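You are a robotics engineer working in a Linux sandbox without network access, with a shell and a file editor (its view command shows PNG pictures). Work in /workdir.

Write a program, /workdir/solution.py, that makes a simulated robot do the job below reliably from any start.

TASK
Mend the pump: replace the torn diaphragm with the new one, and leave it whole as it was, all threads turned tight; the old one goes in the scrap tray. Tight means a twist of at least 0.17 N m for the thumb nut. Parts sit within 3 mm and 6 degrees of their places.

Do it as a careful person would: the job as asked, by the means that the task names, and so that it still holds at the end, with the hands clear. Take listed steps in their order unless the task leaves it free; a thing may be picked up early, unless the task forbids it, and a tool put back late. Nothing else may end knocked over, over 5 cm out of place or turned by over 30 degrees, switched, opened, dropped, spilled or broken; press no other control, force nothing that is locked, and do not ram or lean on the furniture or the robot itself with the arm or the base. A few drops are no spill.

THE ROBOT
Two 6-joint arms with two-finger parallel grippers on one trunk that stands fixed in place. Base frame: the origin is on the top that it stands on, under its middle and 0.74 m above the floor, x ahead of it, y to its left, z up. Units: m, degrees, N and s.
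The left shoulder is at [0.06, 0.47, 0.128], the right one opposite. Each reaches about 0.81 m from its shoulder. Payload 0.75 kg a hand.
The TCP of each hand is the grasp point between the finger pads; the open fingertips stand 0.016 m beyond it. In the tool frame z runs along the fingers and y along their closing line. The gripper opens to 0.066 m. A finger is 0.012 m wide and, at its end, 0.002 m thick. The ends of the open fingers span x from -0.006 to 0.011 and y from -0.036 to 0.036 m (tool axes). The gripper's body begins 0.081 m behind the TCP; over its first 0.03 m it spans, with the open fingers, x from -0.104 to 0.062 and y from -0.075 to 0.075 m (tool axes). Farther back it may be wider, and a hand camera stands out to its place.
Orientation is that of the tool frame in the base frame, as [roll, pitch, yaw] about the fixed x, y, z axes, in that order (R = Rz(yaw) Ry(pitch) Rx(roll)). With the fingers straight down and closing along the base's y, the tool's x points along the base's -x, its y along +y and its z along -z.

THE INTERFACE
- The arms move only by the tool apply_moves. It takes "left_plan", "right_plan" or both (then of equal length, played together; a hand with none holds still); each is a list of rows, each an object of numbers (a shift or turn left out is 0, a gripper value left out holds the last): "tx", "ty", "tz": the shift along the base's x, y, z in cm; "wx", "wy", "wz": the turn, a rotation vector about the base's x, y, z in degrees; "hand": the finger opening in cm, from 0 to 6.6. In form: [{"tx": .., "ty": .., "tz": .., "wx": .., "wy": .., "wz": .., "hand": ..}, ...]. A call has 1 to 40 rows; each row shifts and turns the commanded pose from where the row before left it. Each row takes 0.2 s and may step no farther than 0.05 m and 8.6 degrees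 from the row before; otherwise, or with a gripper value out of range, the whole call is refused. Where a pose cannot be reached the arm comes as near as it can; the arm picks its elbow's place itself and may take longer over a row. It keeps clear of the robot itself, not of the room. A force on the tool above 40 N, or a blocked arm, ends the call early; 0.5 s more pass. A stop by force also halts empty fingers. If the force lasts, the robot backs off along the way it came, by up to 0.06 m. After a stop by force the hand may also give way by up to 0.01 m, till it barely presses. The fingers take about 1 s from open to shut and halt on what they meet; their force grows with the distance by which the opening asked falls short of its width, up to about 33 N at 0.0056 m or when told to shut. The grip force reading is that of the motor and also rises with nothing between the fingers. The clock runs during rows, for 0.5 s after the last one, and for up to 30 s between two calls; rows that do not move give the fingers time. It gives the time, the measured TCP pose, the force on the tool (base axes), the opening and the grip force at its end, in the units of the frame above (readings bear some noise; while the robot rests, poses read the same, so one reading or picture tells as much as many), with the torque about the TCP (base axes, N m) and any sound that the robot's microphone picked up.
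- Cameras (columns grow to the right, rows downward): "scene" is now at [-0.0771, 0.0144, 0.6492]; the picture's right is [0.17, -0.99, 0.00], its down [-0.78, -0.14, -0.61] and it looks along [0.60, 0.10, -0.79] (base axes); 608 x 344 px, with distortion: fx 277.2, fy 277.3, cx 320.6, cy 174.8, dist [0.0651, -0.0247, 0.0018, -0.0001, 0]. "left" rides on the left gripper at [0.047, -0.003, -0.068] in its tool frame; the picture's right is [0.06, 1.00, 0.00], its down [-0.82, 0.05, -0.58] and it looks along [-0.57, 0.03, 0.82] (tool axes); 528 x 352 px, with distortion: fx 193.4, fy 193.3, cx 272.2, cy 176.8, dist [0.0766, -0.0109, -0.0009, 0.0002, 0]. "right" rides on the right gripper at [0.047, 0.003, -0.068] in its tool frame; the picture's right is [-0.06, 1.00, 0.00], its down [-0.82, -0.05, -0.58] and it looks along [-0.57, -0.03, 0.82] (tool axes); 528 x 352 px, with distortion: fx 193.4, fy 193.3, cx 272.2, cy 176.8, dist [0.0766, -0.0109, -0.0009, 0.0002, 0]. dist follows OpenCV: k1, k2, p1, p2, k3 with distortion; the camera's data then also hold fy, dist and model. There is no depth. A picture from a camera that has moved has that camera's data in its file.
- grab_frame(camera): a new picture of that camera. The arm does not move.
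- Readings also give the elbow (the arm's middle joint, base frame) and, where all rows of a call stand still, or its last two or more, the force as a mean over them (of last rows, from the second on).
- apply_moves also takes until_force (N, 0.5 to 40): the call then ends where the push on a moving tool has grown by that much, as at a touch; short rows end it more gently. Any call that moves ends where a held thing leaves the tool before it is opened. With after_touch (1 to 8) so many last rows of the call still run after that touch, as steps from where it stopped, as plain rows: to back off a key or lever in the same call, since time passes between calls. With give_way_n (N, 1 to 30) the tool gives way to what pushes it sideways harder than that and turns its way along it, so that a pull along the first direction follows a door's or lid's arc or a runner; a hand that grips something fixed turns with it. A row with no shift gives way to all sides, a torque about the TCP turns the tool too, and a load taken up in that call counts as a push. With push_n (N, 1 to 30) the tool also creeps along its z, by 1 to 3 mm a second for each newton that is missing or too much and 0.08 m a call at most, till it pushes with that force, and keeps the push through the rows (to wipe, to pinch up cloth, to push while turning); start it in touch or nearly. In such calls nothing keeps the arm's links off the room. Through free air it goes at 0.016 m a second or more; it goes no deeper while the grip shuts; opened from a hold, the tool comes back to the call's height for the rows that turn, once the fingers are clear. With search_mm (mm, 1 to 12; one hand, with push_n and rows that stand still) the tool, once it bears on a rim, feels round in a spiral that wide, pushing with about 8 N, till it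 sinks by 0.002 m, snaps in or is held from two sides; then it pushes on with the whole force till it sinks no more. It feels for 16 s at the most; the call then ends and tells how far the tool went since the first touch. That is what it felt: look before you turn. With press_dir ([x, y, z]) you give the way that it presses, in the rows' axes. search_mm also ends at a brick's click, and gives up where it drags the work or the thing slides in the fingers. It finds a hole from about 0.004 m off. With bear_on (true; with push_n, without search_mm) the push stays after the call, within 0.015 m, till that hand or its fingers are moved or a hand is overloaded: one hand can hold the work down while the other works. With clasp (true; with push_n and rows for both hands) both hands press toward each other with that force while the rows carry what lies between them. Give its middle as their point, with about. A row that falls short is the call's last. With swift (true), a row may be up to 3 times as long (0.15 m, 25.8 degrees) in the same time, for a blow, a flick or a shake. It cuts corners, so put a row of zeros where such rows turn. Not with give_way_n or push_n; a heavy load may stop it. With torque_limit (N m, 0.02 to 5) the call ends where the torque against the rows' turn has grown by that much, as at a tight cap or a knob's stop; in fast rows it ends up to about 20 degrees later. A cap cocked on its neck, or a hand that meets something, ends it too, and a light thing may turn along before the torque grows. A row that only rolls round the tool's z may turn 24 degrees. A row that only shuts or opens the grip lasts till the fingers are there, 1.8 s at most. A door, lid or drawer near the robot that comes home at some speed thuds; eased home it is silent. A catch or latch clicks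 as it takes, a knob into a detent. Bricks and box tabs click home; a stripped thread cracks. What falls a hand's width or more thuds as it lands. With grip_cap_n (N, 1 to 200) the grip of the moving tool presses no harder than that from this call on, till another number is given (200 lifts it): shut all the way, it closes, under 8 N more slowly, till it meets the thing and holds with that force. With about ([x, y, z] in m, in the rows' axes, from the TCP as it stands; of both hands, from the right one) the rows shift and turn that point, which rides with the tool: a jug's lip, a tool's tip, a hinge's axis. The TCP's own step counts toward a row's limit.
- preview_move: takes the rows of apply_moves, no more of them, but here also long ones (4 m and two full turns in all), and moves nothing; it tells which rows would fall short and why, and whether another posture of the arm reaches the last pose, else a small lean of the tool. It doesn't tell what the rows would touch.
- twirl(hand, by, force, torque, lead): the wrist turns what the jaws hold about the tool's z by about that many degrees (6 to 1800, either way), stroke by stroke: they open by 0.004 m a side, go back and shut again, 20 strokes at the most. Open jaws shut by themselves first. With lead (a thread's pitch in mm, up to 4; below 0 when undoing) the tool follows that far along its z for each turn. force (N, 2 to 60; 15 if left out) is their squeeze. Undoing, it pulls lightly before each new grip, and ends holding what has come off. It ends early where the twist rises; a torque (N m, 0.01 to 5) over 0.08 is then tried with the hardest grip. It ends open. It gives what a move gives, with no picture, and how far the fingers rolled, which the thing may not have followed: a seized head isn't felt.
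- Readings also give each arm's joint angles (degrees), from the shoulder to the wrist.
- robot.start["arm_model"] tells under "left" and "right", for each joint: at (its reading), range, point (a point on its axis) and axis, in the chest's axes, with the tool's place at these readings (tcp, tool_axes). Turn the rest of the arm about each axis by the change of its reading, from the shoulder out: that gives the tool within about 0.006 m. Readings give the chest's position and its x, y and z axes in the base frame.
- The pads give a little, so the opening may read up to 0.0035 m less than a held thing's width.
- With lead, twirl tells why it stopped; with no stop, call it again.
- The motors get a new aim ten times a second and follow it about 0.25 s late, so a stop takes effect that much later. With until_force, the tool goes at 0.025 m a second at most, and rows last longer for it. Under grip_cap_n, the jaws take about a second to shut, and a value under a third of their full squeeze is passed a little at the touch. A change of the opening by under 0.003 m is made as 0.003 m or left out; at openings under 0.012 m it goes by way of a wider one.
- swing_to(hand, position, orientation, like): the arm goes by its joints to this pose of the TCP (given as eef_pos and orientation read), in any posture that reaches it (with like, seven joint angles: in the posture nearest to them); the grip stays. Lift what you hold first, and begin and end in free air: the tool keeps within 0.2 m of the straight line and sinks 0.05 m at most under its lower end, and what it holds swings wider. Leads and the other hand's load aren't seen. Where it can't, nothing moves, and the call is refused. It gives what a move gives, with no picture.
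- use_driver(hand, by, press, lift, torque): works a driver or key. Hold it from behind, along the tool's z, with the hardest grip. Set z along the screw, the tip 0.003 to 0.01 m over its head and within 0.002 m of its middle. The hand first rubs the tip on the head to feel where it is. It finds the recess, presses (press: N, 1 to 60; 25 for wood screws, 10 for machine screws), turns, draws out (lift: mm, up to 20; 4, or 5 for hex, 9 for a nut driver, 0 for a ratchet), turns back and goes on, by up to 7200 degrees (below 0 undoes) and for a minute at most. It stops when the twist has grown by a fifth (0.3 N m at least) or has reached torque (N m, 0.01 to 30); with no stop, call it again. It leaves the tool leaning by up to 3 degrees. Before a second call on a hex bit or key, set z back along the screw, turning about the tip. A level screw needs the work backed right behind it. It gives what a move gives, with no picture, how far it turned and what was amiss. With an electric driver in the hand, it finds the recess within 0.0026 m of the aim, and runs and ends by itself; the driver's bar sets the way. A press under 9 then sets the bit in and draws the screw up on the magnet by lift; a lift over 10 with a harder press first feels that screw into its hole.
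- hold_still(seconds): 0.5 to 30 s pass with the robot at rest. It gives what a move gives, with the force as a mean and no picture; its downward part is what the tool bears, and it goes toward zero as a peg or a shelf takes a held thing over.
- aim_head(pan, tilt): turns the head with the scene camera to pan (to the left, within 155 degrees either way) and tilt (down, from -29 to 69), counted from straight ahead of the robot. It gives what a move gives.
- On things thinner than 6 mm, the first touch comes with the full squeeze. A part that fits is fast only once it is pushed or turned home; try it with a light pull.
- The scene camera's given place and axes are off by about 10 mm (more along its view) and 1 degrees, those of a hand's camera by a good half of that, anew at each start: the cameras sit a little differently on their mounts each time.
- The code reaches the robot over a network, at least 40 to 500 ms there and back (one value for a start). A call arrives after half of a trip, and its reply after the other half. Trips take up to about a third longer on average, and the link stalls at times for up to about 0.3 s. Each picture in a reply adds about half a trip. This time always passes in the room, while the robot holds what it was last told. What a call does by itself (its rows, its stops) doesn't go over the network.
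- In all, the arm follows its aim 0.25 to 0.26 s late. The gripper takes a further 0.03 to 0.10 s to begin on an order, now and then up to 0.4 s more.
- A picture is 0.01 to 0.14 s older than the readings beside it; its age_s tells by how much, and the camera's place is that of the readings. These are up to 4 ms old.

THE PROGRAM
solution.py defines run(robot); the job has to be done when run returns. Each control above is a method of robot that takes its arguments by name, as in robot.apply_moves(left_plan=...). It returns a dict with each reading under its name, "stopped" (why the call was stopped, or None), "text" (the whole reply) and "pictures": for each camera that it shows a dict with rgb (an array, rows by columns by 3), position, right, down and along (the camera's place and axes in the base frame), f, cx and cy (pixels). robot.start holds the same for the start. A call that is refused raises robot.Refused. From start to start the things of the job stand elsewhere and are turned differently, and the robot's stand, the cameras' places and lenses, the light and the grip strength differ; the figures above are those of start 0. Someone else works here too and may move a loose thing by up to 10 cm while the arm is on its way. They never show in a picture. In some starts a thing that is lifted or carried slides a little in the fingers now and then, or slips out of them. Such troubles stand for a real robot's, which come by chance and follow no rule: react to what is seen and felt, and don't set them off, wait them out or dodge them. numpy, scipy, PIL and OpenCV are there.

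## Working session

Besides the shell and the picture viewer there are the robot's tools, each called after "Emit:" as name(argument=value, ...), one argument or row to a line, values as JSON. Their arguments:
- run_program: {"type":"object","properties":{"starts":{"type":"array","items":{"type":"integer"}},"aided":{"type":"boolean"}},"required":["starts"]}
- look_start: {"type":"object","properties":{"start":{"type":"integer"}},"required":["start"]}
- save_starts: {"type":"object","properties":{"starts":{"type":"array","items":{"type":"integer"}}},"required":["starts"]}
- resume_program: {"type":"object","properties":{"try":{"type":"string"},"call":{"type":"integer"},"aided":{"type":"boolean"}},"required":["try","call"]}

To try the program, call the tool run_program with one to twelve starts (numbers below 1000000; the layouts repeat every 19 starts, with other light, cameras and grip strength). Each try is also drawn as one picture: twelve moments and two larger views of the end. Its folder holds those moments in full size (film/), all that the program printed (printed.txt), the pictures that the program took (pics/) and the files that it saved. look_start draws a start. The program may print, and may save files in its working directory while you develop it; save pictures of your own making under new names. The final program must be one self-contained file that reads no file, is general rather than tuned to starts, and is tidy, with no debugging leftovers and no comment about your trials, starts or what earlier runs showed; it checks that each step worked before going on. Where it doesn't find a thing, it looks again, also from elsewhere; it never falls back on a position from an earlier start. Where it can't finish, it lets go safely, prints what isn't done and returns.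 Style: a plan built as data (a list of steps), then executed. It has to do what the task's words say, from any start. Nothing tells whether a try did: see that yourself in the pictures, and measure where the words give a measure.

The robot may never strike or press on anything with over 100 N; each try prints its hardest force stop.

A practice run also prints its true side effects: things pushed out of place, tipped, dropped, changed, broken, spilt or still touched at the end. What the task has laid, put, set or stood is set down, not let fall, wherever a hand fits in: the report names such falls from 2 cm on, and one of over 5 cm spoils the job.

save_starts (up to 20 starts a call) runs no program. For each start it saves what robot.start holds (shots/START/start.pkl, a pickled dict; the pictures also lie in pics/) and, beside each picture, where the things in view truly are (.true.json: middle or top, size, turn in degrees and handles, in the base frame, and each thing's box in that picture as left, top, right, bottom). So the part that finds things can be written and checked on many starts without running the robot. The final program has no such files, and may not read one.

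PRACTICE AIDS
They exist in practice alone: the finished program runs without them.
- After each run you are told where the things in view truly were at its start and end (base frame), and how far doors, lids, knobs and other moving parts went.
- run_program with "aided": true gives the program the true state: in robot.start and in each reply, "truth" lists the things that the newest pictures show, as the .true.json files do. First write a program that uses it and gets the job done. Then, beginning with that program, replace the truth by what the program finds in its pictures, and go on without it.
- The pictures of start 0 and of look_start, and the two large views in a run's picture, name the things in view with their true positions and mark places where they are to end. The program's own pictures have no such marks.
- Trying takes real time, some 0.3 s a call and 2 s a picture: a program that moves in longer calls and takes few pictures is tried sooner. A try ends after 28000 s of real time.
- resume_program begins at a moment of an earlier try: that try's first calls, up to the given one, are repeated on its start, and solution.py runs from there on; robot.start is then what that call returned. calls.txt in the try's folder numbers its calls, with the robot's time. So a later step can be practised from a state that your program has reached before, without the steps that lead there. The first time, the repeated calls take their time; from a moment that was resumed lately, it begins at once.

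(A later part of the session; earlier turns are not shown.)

```bash
cd /workdir; cat src/a_geometry.py src/b_search.py src/c_edges.py src/d_parts.py
```

```text
"""Mend the pump: nuts off, head off, torn diaphragm to the tray, new one on, head on, nuts tight.

Things are found by colour patterns and measured by fitting edge models to the hand's pictures.
The same pictures calibrate each arm, so that a part can be put over the studs within a millimetre.
"""
from collections import namedtuple
from copy import copy
from functools import cached_property
from itertools import groupby, islice, product

import cv2
import numpy as np
from scipy.sparse.csgraph import dijkstra
from scipy.spatial.transform import Rotation

AXES = np.eye(3)
UP = AXES[2]
DOWNWARD = np.diag([-1.0, 1, -1, 1])


class Setback(Exception):
    """A step did not work this time."""


class NoWay(Setback):
    """An arm cannot get to a pose without touching something."""


# ---------------------------------------------------------------- geometry

def frame(place=(0, 0, 0), axes=AXES):
    pose = np.eye(4)
    pose[:3, 3], pose[:3, :3] = place, axes
    return pose


def turn(vector):
    return cv2.Rodrigues(np.asarray(vector, float))[0]


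def upright(place, yaw=0.0):
    return frame(place, turn(UP * np.radians(yaw)))


def pitched(angle):
    return frame(axes=turn(AXES[1] * np.radians(angle)))


def rotvec(axes):
    return Rotation.from_matrix(axes).as_rotvec()


def inv(pose):
    return frame(-pose[:3, :3].T @ pose[:3, 3], pose[:3, :3].T)


def twist(step):
    return frame(step[:3], turn(step[3:6]))


def untwist(pose):
    return np.r_[pose[:3, 3], rotvec(pose[:3, :3])]


def carry(pose, points):
    return points @ pose[:3, :3].T + pose[:3, 3]


def shifted(pose, by):
    return frame(pose[:3, 3] + by, pose[:3, :3])


def apart(a, b):
    """Shift and turn from pose b to pose a, in the base's axes."""
    return np.r_[a[:3, 3] - b[:3, 3], rotvec(a[:3, :3] @ b[:3, :3].T)]


def distance(a, b):
    """One figure for how far two poses are apart: the shift, with the turn counted at an arm of 3 cm."""
    return np.linalg.norm(apart(a, b) * np.repeat([1, 0.03], 3))


def between(a, b, share):
    step = apart(b, a) * share
    return frame(a[:3, 3] + step[:3], turn(step[3:]) @ a[:3, :3])


def yaw_of(pose):
    return np.degrees(np.arctan2(pose[1, 0], pose[0, 0]))


def lean_of(pose):
    return np.degrees(np.arccos(np.clip(pose[2, 2], -1, 1)))


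def wrap(angle, period=360):
    return (angle + period / 2) % period - period / 2


def span(a, b):
    """Level distance between two poses."""
    return np.linalg.norm(a[:2, 3] - b[:2, 3])


def fingers_down(place, yaw):
    """Tool pose with the fingers straight down and the camera looking along yaw."""
    return upright(place, yaw) @ DOWNWARD


def ramp(value, low, high):
    return np.clip((value - low) / (high - low), 0, 1)


def circle(radius, count, at=(0, 0)):
    angles = np.arange(count) * 2 * np.pi / count
    return np.c_[np.cos(angles), np.sin(angles)] * radius + at


def border(half_x, half_y, count):
    shares = (np.arange(count) + 0.5) / count * 2 - 1
    return np.array([point for u in shares for s in (-1, 1)
                     for point in ((u * half_x, s * half_y), (s * half_x, u * half_y))])


# ---------------------------------------------------------------- pictures and colour search

class View:
    """A picture with its lens, its camera's place and a mask of what hides the scene."""

    def __init__(self, picture, place=None):
        self.picture = picture
        self.height, self.width = picture["rgb"].shape[:2]
        self.image = cv2.GaussianBlur(picture["rgb"].astype(np.float32), (0, 0), 0.6)
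        self.mask = np.zeros((self.height, self.width), np.uint8)
        if place is None:
            axes = np.array([picture[k] for k in ("right", "down", "along")], float).T
            place = frame(picture["position"], Rotation.from_matrix(axes).as_matrix())
        self.place = place

    def project(self, points):
        """Pixels of points given in the camera's frame."""
        lens = self.picture
        depth = np.maximum(points[..., 2], 1e-3)
        x, y = np.clip(points[..., 0] / depth, -1.9, 1.9), np.clip(points[..., 1] / depth, -1.5, 1.5)
        k1, k2, p1, p2, k3 = map(float, lens["dist"])
        r2 = x * x + y * y
        gain = 1 + r2 * (k1 + r2 * (k2 + r2 * k3))
        return np.stack([lens["f"] * (x * gain + 2 * p1 * x * y + p2 * (r2 + 2 * x * x)) + lens["cx"],
                         lens["fy"] * (y * gain + p1 * (r2 + 2 * y * y) + 2 * p2 * x * y) + lens["cy"]], -1)

    def hide(self, shape, pose):
        """Mask a shape that stands at a pose in the camera's frame."""
        for centre, half, rounding in shape.solids():
            corners = centre + (half + rounding + 0.002) * np.array(list(product((-1, 1), repeat=3)))
            cv2.fillConvexPoly(self.mask, cv2.convexHull(self.project(carry(pose, corners)).astype(np.int32)), 1)

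    def without(self, shape, pose):
        """The same view with a shape masked that stands at a pose in the base's frame."""
        view = copy(self)
        view.mask = self.mask.copy()
        view.hide(shape, inv(self.place) @ pose)
        return view

    def pixels(self, points):
        return self.project(carry(inv(self.place), points)).astype(np.float32)

    @cached_property
    def colours(self):
        """How much each pixel looks like each colour; 'shade' is log brightness against the bench."""
        logs = np.log(self.image + 8)
        red, blue, shade = logs[..., 0] - logs[..., 1], logs[..., 2] - logs[..., 1], logs.mean(2)
        green = ramp(-red, 0.1, 0.24) * ramp(-blue, -0.02, 0.08) * ramp(shade, 3.5, 3.9)
        bench = green > 0.9
        shade = shade - (np.median(shade[bench]) if bench.mean() > 0.02 else 4.7)
        yellow = (np.median(blue[bench]) if bench.mean() > 0.02 else -0.2) - blue
        grey = ramp(np.abs(red + 0.03), 0.24, 0.14) * ramp(np.abs(blue), 0.24, 0.14)
        bright = (1 - green) * ramp(shade, 0.3, 0.6)
        brass = (ramp(red - blue, 0.1, 0.4) * ramp(-blue, 0.08, 0.3) * ramp(red, -0.15, -0.03)
                 * ramp(red, 0.8, 0.55) * ramp(shade, -1.0, -0.5))
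        glare = ramp(self.image[..., :2].min(2), 215, 245) * ramp(-blue, 0, 0.02)
        maps = dict(green=green, shade=shade,
                    white=grey * ramp(shade, 0.1, 0.6),
                    dark=(1 - green) * ramp(shade, 0.15, -0.25),
                    pale=(1 - green) * ramp(shade, -0.3, 0.2) * ramp(red, 0.4, 0.25) * ramp(blue, 0.3, 0.15),
                    red=ramp(red, 0.25, 0.5) * ramp(blue, -0.45, -0.25),
                    blue=ramp(blue, 0.15, 0.4),
                    metal=np.maximum(brass, bright),
                    yellow=np.max([ramp(yellow, 0.12, 0.35), bright * ramp(red - blue, 0.05, 0.15), glare], 0))
        maps["ground"] = np.maximum(green, maps["red"])
        return {name: layer.astype(np.float32) for name, layer in maps.items()}


def top_view(views, colour, points):
    """The mean of a colour at a grid of points over the views that show them, and how many do."""
    total, count = 0, 0
    for view in views:
        pixels = view.pixels(points)
        shown = cv2.remap((view.mask == 0).astype(np.float32), pixels, None, cv2.INTER_NEAREST)
        total = total + shown * cv2.remap(view.colours[colour], pixels, None, cv2.INTER_LINEAR,
                                          borderMode=cv2.BORDER_REPLICATE)
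        count = count + shown
    return total / np.maximum(count, 1), count


def level_grid(centre, cells, step, height):
    axis = np.arange(-cells, cells + 1) * step
    x, y = np.meshgrid(axis + centre[0], axis + centre[1])
    return np.stack([x, y, np.full_like(x, height)], -1).astype(np.float32)


# A cue holds where a colour's mean at some points, less its mean at others, rises from low to high.
Cue = namedtuple("Cue", "colour more less low high")


def at(height, *groups):
    points = np.vstack(groups)
    return np.c_[points, np.full(len(points), height)]


def search(views, cues, centre, radius, step, yaws, base=0.0, count=3):
    """The best (score, pose) pairs of an upright thing whose foot is at the height base."""
    inner = int(radius / step)
    margin = 1 + int(max(np.hypot(*points[:, :2].T).max() for cue in cues
                         for points in (cue.more, cue.less) if points is not None) / step + 0.5)
    size, layers = 2 * inner + 1, {}

    def mean(colour, points, yaw):
        """Over the points that show; where under half of them do, it fades to zero."""
        if points is None:
            return 0
        total = np.zeros((2, size, size), np.float32)
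        offsets = np.rint(carry(upright((0, 0, 0), yaw), points)[:, :2] / step).astype(int) + margin
        for (i, j), height in zip(offsets, points[:, 2]):
            if (colour, height) not in layers:
                layer, shown = top_view(views, colour, level_grid(centre, inner + margin, step, base + height))
                layers[colour, height] = np.array([layer, shown > 0], np.float32)
            total += layers[colour, height][:, j:j + size, i:i + size]
        return total[0] / np.maximum(total[1], len(points) / 2)

    best, best_yaw = np.zeros((size, size), np.float32), np.zeros((size, size))
    for yaw in yaws:
        score = 1
        for cue in cues:
            value = mean(cue.colour, cue.more, yaw) - mean(cue.colour, cue.less, yaw)
            score = score * (0.01 + ramp(value, cue.low, cue.high))
        score = cv2.GaussianBlur(score, (0, 0), 0.6)
        best_yaw[score > best] = yaw
        best = np.maximum(best, score)
    found = []
    for _ in range(count):
        j, i = np.unravel_index(best.argmax(), best.shape)
        place = (centre[0] + (i - inner) * step, centre[1] + (j - inner) * step, base)
        found.append((float(best[j, i]) ** (1 / len(cues)), upright(place, best_yaw[j, i])))
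        cv2.circle(best, (int(i), int(j)), margin, 0, -1)
    return found


# ---------------------------------------------------------------- edge models

class Shape:
    """Boxes, cylinders and flat marks, with the points on their edges that a camera may see."""

    def __init__(self, *members):
        self.boxes, self.cylinders, self.flanks, self.edges = [], [], [], np.zeros((0, 14))
        for shape, offset in members:
            self.boxes += [(centre + offset, half) for centre, half in shape.boxes]
            self.cylinders += [(centre + offset, *rest) for centre, *rest in shape.cylinders]
            self.flanks += [(centre + offset, *rest) for centre, *rest in shape.flanks]
            self.edges = np.vstack([self.edges, shape.edges + np.r_[offset, np.zeros(11)]])

    def add_edge(self, points, along, face_a, face_b, rounding=0.0, crease=True):
        columns = [np.broadcast_to(c, (len(points), np.shape(c)[-1]))
                   for c in (points, along, face_a, face_b, [rounding, crease])]
        self.edges = np.vstack([self.edges, np.hstack(columns)])
        return self

    def box(self, half_x, half_y, foot, top, counts, rounding=0.0, edges="tbv", creases="tbv"):
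        """Edges are t(op), b(ottom) and v(ertical); those without a crease show only in outline."""
        centre, half = UP * (foot + top) / 2, np.array([half_x, half_y, (top - foot) / 2])
        self.boxes.append((centre, half))
        for a, side_b, side_c in product(range(3), (-1, 1), (-1, 1)):
            face_b, face_c = side_b * AXES[(a + 1) % 3], side_c * AXES[(a + 2) % 3]
            sort = "v" if a == 2 else "t" if (face_b + face_c)[2] > 0 else "b"
            if sort in edges:
                shares = np.linspace(-1, 1, counts[a] + 2)[1:-1, None]
                points = centre + (face_b + face_c) * (half - rounding) + shares * AXES[a] * half
                self.add_edge(points, AXES[a], face_b, face_c, rounding, sort in creases)
        return self

    def ring(self, centre, radius, count, face=UP, rim=False):
        outward = at(0, circle(1, count))
        return self.add_edge(centre + radius * outward, np.cross(UP, outward), face, outward if rim else face)

    def cylinder(self, centre, radius, half, axis=2, flank=0):
        centre = np.array(centre, float)
        self.cylinders.append((centre, radius, half, axis))
        if flank:
            self.flanks.append((centre, radius, half, flank))
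        return self

    def line(self, a, b, count, face=UP):
        along = np.subtract(b, a)
        return self.add_edge(np.linspace(a, b, count + 2)[1:-1], along / np.linalg.norm(along), face, face)

    def solids(self):
        """Centre, half size and rounding of boxes that enclose the shape."""
        return [(centre, half, 0.0) for centre, half in self.boxes] + [
            (centre, np.where(AXES[axis], max(half - 0.4 * radius, 0), 0), radius)
            for centre, radius, half, axis in self.cylinders]

    def outline(self, eye):
        """Points and directions of the edges that face the eye."""
        points, along, face_a, face_b, rounding, crease = np.split(self.edges, [3, 6, 9, 12, 13], 1)
        sight = eye - points
        sees_a, sees_b = (sight * face_a).sum(1) > 0, (sight * face_b).sum(1) > 0
        outward = np.cross(along, sight)
        outward *= np.sign((outward * (face_a + face_b)).sum(1))[:, None]
        outward /= np.linalg.norm(outward, axis=1)[:, None] + 1e-12
        both = sees_a & sees_b
        shown = (sees_a ^ sees_b) | (both & (crease[:, 0] > 0))
        points = [(points + rounding * np.where(both[:, None], (face_a + face_b) * 0.707, outward))[shown]]
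        along = [along[shown]]
        for centre, radius, half, count in self.flanks:
            toward = (eye - centre) * (1 - UP)
            near = radius / (np.linalg.norm(toward) + 1e-9)
            for side in (-1, 1) if near < 0.66 else ():
                touch = near * (near * toward + side * np.sqrt(1 - near ** 2) * np.cross(UP, toward))
                points.append(centre + touch + np.linspace(-half, half, count + 2)[1:-1, None] * UP)
                along.append(np.tile(UP, (count, 1)))
        return np.vstack(points), np.vstack(along)

    def hides(self, eye, points, grow=-0.0004):
        """Which of the points lie in or behind this shape, seen from the eye."""
        ray = points - eye
        ray = np.where(np.abs(ray) < 1e-9, 1e-9, ray)
        end, hidden = 1 - 0.0012 / np.linalg.norm(ray, axis=1), np.zeros(len(points), bool)
        for centre, half in self.boxes:
            a, b = (centre - half - grow - eye) / ray, (centre + half + grow - eye) / ray
            enter, leave = np.minimum(a, b).max(1), np.maximum(a, b).min(1)
            hidden |= (enter < leave) & (enter < end) & (leave > 0)
        for centre, radius, half, axis in self.cylinders:
            flat, offset = 1 - AXES[axis], eye - centre
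            square, mixed = ray ** 2 @ flat, ray @ (offset * flat)
            root = np.sqrt(np.maximum(mixed ** 2 - square * (offset ** 2 @ flat - (radius + grow) ** 2), 0))
            a, b = (-half - grow - offset[axis]) / ray[:, axis], (half + grow - offset[axis]) / ray[:, axis]
            enter = np.maximum((-mixed - root) / square, np.minimum(a, b))
< truncated lines 347-353 >
..."""Points, pixels and pixel normals of the edges of a shape at a pose in the camera's frame."""
    eye = inv(pose)[:3, 3]
    points, along = shape.outline(eye)
    seen = carry(pose, points)
    pixels = view.project(seen)
    tangent = view.project(carry(pose, points + 1e-4 * along)) - pixels
    length = np.linalg.norm(tangent, axis=1)
    keep = (seen[:, 2] > 0.015) & (pixels > 3).all(1) & (pixels < (view.width - 4, view.height - 4)).all(1)
    keep &= (length * seen[:, 2] > 0.25e-4 * view.picture["f"]) & ~shape.hides(eye, points)
    for cover, cover_pose in covers:
        keep &= ~cover.hides(inv(cover_pose)[:3, 3], carry(inv(cover_pose), seen), 0.0005)
    keep[keep] = view.mask[tuple(np.rint(pixels[keep]).astype(int).T[::-1])] == 0
    return points[keep], pixels[keep], tangent[keep, ::-1] * (1, -1) / length[keep, None]


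def nearest_edges(image, pixels, normals, reach):
    """Along each normal, the offset and strength of the likeliest edge in the picture."""
    steps = np.arange(-reach - 1.5, reach + 1.51, 0.5)
    lines = pixels[:, None] + steps[:, None] * normals[:, None]
    profile = sum(cv2.remap(image, (lines + k * normals[:, None, ::-1] * (1, -1)).astype(np.float32), None,
                            cv2.INTER_CUBIC, borderMode=cv2.BORDER_REPLICATE) for k in (-1, 0, 1)) / 3
    slope = np.linalg.norm(profile[:, 2:] - profile[:, :-2], axis=2)
    left, middle, right, steps = slope[:, :-2], slope[:, 1:-1], slope[:, 2:], steps[2:-2]
    score = ((middle >= left) & (middle > right)) * np.sqrt(middle) * np.exp(-0.5 * (steps / (0.8 * reach)) ** 2)
    pick = np.arange(len(pixels)), score.argmax(1)
    curve = np.minimum(left[pick] - 2 * middle[pick] + right[pick], -1e-6)
    offsets = steps[pick[1]] + 0.5 * np.clip(0.5 * (left[pick] - right[pick]) / curve, -1, 1)
    return offsets, middle[pick] * (score[pick] > 0)


def slopes(function, size):
    """Jacobian at zero."""
    value = function(np.zeros(size))
    return np.stack([(function(step) - value) * 1e5 for step in np.eye(size) * 1e-5], -1)


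Fit = namedtuple("Fit", "quality pose information")


def fit_edges(view, shape, pose, guess, spread, reaches, covers):
    """Move a shape from a pose on to the picture's edges, held by a guess with its covariance."""
    hold = np.linalg.inv(spread)
    for reach in reaches:
        points, pixels, normals = visible_edges(view, shape, pose, covers)
        if len(points) < 20:
            return Fit(0.0, pose, None)
        offsets, strengths = nearest_edges(view.image, pixels, normals, reach)
        moves = slopes(lambda step: (view.project(carry(pose @ twist(step), points)) * normals).sum(1), 6)
        step, strayed = np.zeros(6), untwist(inv(guess) @ pose)
        for scale in (0.9, 0.5, 0.3, 0.3):
            misses = (offsets - moves @ step) / max(scale * reach, 0.4)
            weighted = moves.T * ramp(strengths, 2, 12) / (1 + misses ** 2) ** 2
            step = np.linalg.solve(weighted @ moves + hold, weighted @ offsets - hold @ strayed)
        pose = pose @ twist(step)
    return Fit(np.mean((np.abs(offsets - moves @ step) < 0.8) & (strengths > 4)), pose, weighted @ moves)


def measure(view, shape, guess, spread, covers=(), pinned=None, tries=16, reach=8, enough=0.9):
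    """The best fit from several starts; pinned points are known to show near where the guess has them."""
    scatter = spread
    if pinned is not None:
        moves = slopes(lambda step: view.project(carry(guess @ twist(step), pinned)).ravel(), 6)
        scatter = np.linalg.inv(np.linalg.inv(spread) + moves.T @ moves / 2.0 ** 2)
    chance, best = np.random.default_rng(0), Fit(0.0, guess, None)
    for attempt in range(tries):
        start = guess @ twist(np.linalg.cholesky(scatter) @ chance.normal(size=6) * (attempt > 1))
        reaches = [r for r in (24, 16, 11, 8, 6, 4, 3, 2, 1.5, 1.5) if r <= (reach if attempt % 2 else reach / 2)]
        best = max(best, fit_edges(view, shape, start, guess, spread, reaches, covers), key=lambda fit: fit.quality)
        if attempt and best.quality > enough - 0.02 * min(attempt, 8):
            break
    return best


# ---------------------------------------------------------------- the things
# Each thing's frame has its origin under its middle. The pump's x runs along the arrow on its head.

STUD, STUD_TIP = 0.0185, 0.149
DIAPHRAGM_SEAT, HEAD_SEAT = UP * 0.098, UP * 0.110
NUT_SEATS = [np.array([side * STUD, side * STUD, 0.138]) for side in (-1, 1)]
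THREAD_LENGTH, THREAD_TURNS, NUT_TOP = 0.005, 6.25, 0.017
DISCS = circle(0.0107, 4)


def stand_shape():
    shape = Shape().box(0.0745, 0.0545, 0, 0.012, (30, 22, 2), 0.001, edges="tb")
    shape.box(0.04, 0.0295, 0.012, 0.036, (16, 12, 4), 0.002, creases="b")
    shape.cylinder((0, 0, 0.055), 0.017, 0.019, flank=8)
    shape.box(0.024, 0.024, 0.074, 0.098, (12, 12, 5), 0.0015, creases="")
    for x, y, _ in NUT_SEATS:
        shape.cylinder((x, y, 0.123), 0.0025, 0.025, flank=12)
    return shape


def diaphragm_shape():
    shape = Shape().box(0.027, 0.027, 0.0107, 0.012, (14, 14, 1), edges="tb", creases="b")
    shape.box(0.027, 0.027, 0, 0.0107, (10, 10, 2), edges="bv", creases="")
    for centre in at(0.012, DISCS):
        shape.ring(centre, 0.004, 12)
    return shape


def head_shape():
    shape = Shape().box(0.027, 0.027, 0, 0.028, (14, 14, 7), creases="t")
    for side in (-1, 1):
        shape.cylinder((side * 0.038, 0, 0.014), 0.006, 0.011, axis=0)
        shape.ring((side * STUD, side * STUD, 0.028), 0.0033, 12).ring((side * STUD, side * STUD, 0), 0.0033, 12, -UP)
        arrow = at(0.028, [(-0.0122, 0), (-0.0122, 0.002), (0.0025, 0.002), (0.0025, 0.0057), (0.0128, 0)])
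        for a, b, count in zip(arrow, arrow[1:], (1, 6, 1, 4)):
            shape.line(a * (1, side, 1), b * (1, side, 1), count)
    return shape


def nut_shape():
    shape = Shape().cylinder((0, 0, 0.0109), 0.012, 0.0051, flank=4)
    shape.cylinder((0, 0, 0.003), 0.0064, 0.003, flank=2).ring(UP * 0, 0.0064, 14, -UP, True)
    shape.ring(UP * 0.0058, 0.012, 32, -UP, True).ring(UP * NUT_TOP, 0.0112, 32, UP, True)
    return shape.ring(UP * NUT_TOP, 0.00265, 12).ring(UP * 0, 0.003, 12, -UP)


def tray_shape():
    end, side = (Shape().box(*half, 0, 0.03, (0, 0, 0), edges="") for half in ((0.002, 0.06), (0.075, 0.002)))
    return Shape(*((wall, s * offset) for wall, offset in ((end, AXES[0] * 0.073), (side, AXES[1] * 0.058))
                   for s in (-1, 1)))


def arrow_cues(top):
    shaft = at(top, [(-0.009, 0), (-0.004, 0), (0.001, 0), (0.005, 0), (0.008, 0)])
    return [Cue("shade", shaft, at(top, border(0.012, 0.011, 3)[::2]), 0.1, 0.9),
            Cue("shade", at(top, [(0.004, 0.003), (0.004, -0.003)]),
                at(top, [(-0.007, 0.004), (-0.007, -0.004)]), -0.5, 0.6)]


def square_cues(top, colour="dark"):
    inside = at(top, border(0.023, 0.023, 4))
    return [Cue("ground", at(top, border(0.034, 0.034, 4)), inside, 0.2, 0.9), Cue(colour, inside, None, -0.3, 0.8)]


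def head_underside_cues():
    port = at(0.014, [(0.035, 0), (0.04, 0), (0.045, 0)])
    return square_cues(0) + [Cue("dark", at(0, border(0.008, 0.002, 2)), None, 0.3, 1),
                             Cue("blue", port * (-1, 1, 1), None, -0.3, 0.7), Cue("white", port, None, -0.4, 0.5)]


def diaphragm_underside_cues():
    return square_cues(0, "pale") + [Cue("pale", at(0, border(0.011, 0.011, 3)), None, 0.2, 1)]


def disc_cues():
    plain = at(0.012, border(0.02, 0.02, 2), circle(0.015, 8)[1::2])
    return [Cue("shade", at(0.012, [disc]), plain, 0.1, 0.6) for disc in DISCS]


def on_leaflet(across, heights):
    return np.array([(x, -0.0965 + 0.137 * z / 0.265, z) for x in across for z in heights])


def leaflet_cues():
    across, upward = np.linspace(-0.19, 0.19, 9), (0.04, 0.09, 0.14, 0.19, 0.24)
    return [Cue("white", on_leaflet(across, upward), None, 0.05, 0.7),
            Cue("green", at(0, np.c_[across, np.full(9, -0.112)]), on_leaflet(across, [0.012]), -0.2, 1),
            Cue("green", at(0, border(0.228, 0.115, 6)), at(0, border(0.195, 0.082, 6)), 0, 0.7),
            Cue("white", on_leaflet(across, [0.252]), on_leaflet(across, [0.285]), -0.3, 0.8)] + [
        Cue("white", on_leaflet([s * 0.198], upward), on_leaflet([s * 0.225], upward), -0.4, 0.9) for s in (-1, 1)]


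def sample(view, pose, points):
    """Log colours of the picture at points of a thing whose pose is in the camera's frame."""
    pixels = view.project(carry(pose, points))[None].astype(np.float32)
    return np.log(cv2.remap(view.image, pixels, None, cv2.INTER_LINEAR, borderMode=cv2.BORDER_REPLICATE)[0] + 8)


def arrow_shown(view, pose):
    """How clearly the head's arrow points along x."""
    wings = at(0.028, [(0.0038, 0.0033), (0.0038, -0.0033), (-0.011, 0.0012), (-0.011, -0.0012)])
    return sample(view, pose, wings).mean()


def holes_shown(view, pose):
    """How clearly the diaphragm's holes lie on the diagonal of the studs."""
    total = 0
    for x, y, _ in NUT_SEATS:
        around = np.median(sample(view, pose, at(0.012, circle(0.0052, 12, (x, y)))), axis=0)
        inside = sample(view, pose, at(0.012, circle(0.001, 4, (x, y)), circle(0.0024, 12, (x, y))))
        total += np.linalg.norm(inside - around, axis=1).mean()
    return total


def bore_shown(view, pose):
    """How clearly the nut's bore shows in whichever end faces the camera."""
    eye = inv(pose)[:3, 3]
    height = NUT_TOP * (eye[2] > 0)
    if abs(eye[2] - height) < 0.25 * np.linalg.norm(eye):
        return 0
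    around = np.median(sample(view, pose, at(height, circle(0.0045, 12))).mean(1))
    return ramp(around - sample(view, pose, at(height, circle(0.0012, 6))).mean(), 0.1, 0.9)


def nut_cues():
    return [Cue("yellow", at(0.012, circle(0.007, 8)), at(0.012, circle(0.02, 12)), 0.1, 0.9),
            Cue("metal", at(NUT_TOP, circle(0.006, 8)), at(NUT_TOP, circle(0.018, 12)), -0.1, 0.5)]


# yaws: tried by the search; alike: turns that only `mark` tells apart; same: turns that change nothing;
# grasps: the hand's yaws on it; tilts: the ways in which it can lie, tipped after one of its spins;
# middle: the height in it that the pads take; depth: how far that is beyond the TCP.
Kind = namedtuple("Kind", "shape cues underside yaws alike mark same grasps tilts spins width opening middle depth")
ANY_YAW, SQUARE = range(0, 360, 30), range(0, 360, 90)
NUT = Kind(nut_shape(), nut_cues(), None, [0], [0], bore_shown,
           ANY_YAW, ANY_YAW, [0, 45, 90, 180], [0, 180], 0.023, 0.042, 0.011, 0.009)
DIAPHRAGM = Kind(diaphragm_shape(), disc_cues() + square_cues(0.012), diaphragm_underside_cues(), range(0, 90, 10),
                 [0, 90], holes_shown, [0, 180], SQUARE, [0, 90, 180], SQUARE, 0.054, 0.066, 0.006, 0.013)
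HEAD = Kind(head_shape(), arrow_cues(0.028) + square_cues(0.028), head_underside_cues(), range(0, 360, 10),
            [0, 180], arrow_shown, [0], SQUARE, [0, 90, 180], [90, 270], 0.054, 0.066, 0.014, 0.013)
STAND, TRAY, TRAY_FLOOR = stand_shape(), tray_shape(), 0.004
TRAY_OUTLINE = Shape().box(0.075, 0.06, 0, 0.03, (30, 24, 2), creases="")
PUMP_CUES = arrow_cues(0.138) + [
    Cue("metal", at(0.1545, circle(0.008, 8, seat[:2])), at(0.138, circle(0.004, 4, seat[:2] * (1, -1))), 0, 0.9)
    for seat in NUT_SEATS] + [
    Cue("white", at(0.012, border(0.066, 0.046, 4)), None, 0, 0.8),
    Cue("green", at(0.012, border(0.088, 0.068, 4)), None, 0.1, 0.9),
    Cue("blue", at(0.036, border(0.033, 0.023, 4)), None, 0, 0.5)]
TRAY_CUES = [Cue("red", at(0.03, border(0.07, 0.055, 5)), None, 0.1, 1),
             Cue("red", at(0.03, border(0.072, 0.057, 8)), at(0.03, border(0.079, 0.064, 8)), 0, 1)]


def facing(kind, view, pose):
    """Of the turns that leave a thing's outline the same, the one that its marks speak for."""
    return max((upright(UP * 0, yaw) for yaw in kind.alike), key=lambda turned: kind.mark(view, pose @ turned))


def heights(kind, pose):
    return carry(pose, kind.shape.edges[:, :3])[:, 2]


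def lying(kind, place, yaw=0.0, tilt=0.0, spin=0.0):
    """The pose of a thing that is tipped toward a yaw and touches the ground, with its middle over a place."""
    tipped = pitched(tilt) @ upright(-UP * kind.middle, spin)
    return upright(place, yaw) @ shifted(tipped, -UP * heights(kind, tipped).min())


def search_tipped(view, kind, centre, radius, base=0.0, faces=(1, -1)):
    """Yields (score, pose) of likely finds of a flat part in any lie, by its top (1) or its underside (-1)."""
    sight = view.place[:3, 3] - (*centre, base)
    lies = product((25, 90, 155), kind.spins) if kind is HEAD else product((25, 45, 65, 90, 115, 135, 155), [0])
    for (tilt, spin), face in product([(0, 0), (180, 0), *lies], faces):
        lie = lying(kind, UP * 0, 0, tilt, spin)
        yaws = [yaw for yaw in range(0, 360, 10)
                if face * (upright(UP * 0, yaw) @ lie)[:3, 2] @ sight > 0.15 * np.linalg.norm(sight)]
        cues = [Cue(colour, *(p if p is None else np.rint(carry(lie, p) * 1000) / 1000 for p in (more, less)), *ends)
                for colour, more, less, *ends in (kind.cues if face > 0 else kind.underside)]
        if yaws:
            yield from ((score, pose @ lie) for score, pose in search([view], cues, centre, radius, 0.002, yaws, base))


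def nut_lies(view, place):
    """A pose near a place for each way that a nut can lie, and a view's votes for them, by silhouette and bore."""
    lies = [lying(NUT, place, yaw, tilt) for tilt in NUT.tilts for yaw in (range(0, 360, 15) if tilt % 180 else [0])]
    step, eye, areas, poses = 0.0008, view.place[:3, 3], [], []
    wide, narrow = (level_grid(place[:2], cells, step, place[2] + NUT.middle) for cells in (42, 28))
    yellow, shown = top_view([view], "yellow", wide)
    beyond = eye + 1.5 * (narrow.reshape(-1, 3) - eye)
    for lie in lies:
        figure = NUT.shape.hides(carry(inv(lie), eye), carry(inv(lie), beyond), 0).reshape(narrow.shape[:2])
        match = cv2.matchTemplate(shown * (2 * yellow - 1), figure.astype(np.float32), cv2.TM_CCORR)
        _, area, _, cell = cv2.minMaxLoc(match)
        areas.append(area * step ** 2)
        poses.append(shifted(lie, np.r_[np.subtract(cell, 14) * step, 0]))
    marks = [0.2 * bore_shown(view, inv(view.place) @ pose) + 0.05 * (lean_of(pose) < 1) for pose in poses]
    return poses, (np.array(areas) / max(*areas, 300e-6) + marks) * shown[24:-24, 24:-24].mean() ** 4


class Thing:
    """A part of the pump: on a seat there, in a hand, loose at a pose, or astray since it was at that pose."""

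    def __init__(self, name, kind, home):
        self.name, self.kind, self.home = name, kind, home
        self.last_view, self.tried = None, []
        self.place(seat=home)

    def place(self, pose=None, seat=None, laid=False, astray=False):
        """Note where it has got to. What is laid is known to stand upright on level ground."""
        self.pose, self.seat, self.laid, self.astray, self.votes = pose, seat, laid, astray, 0
```

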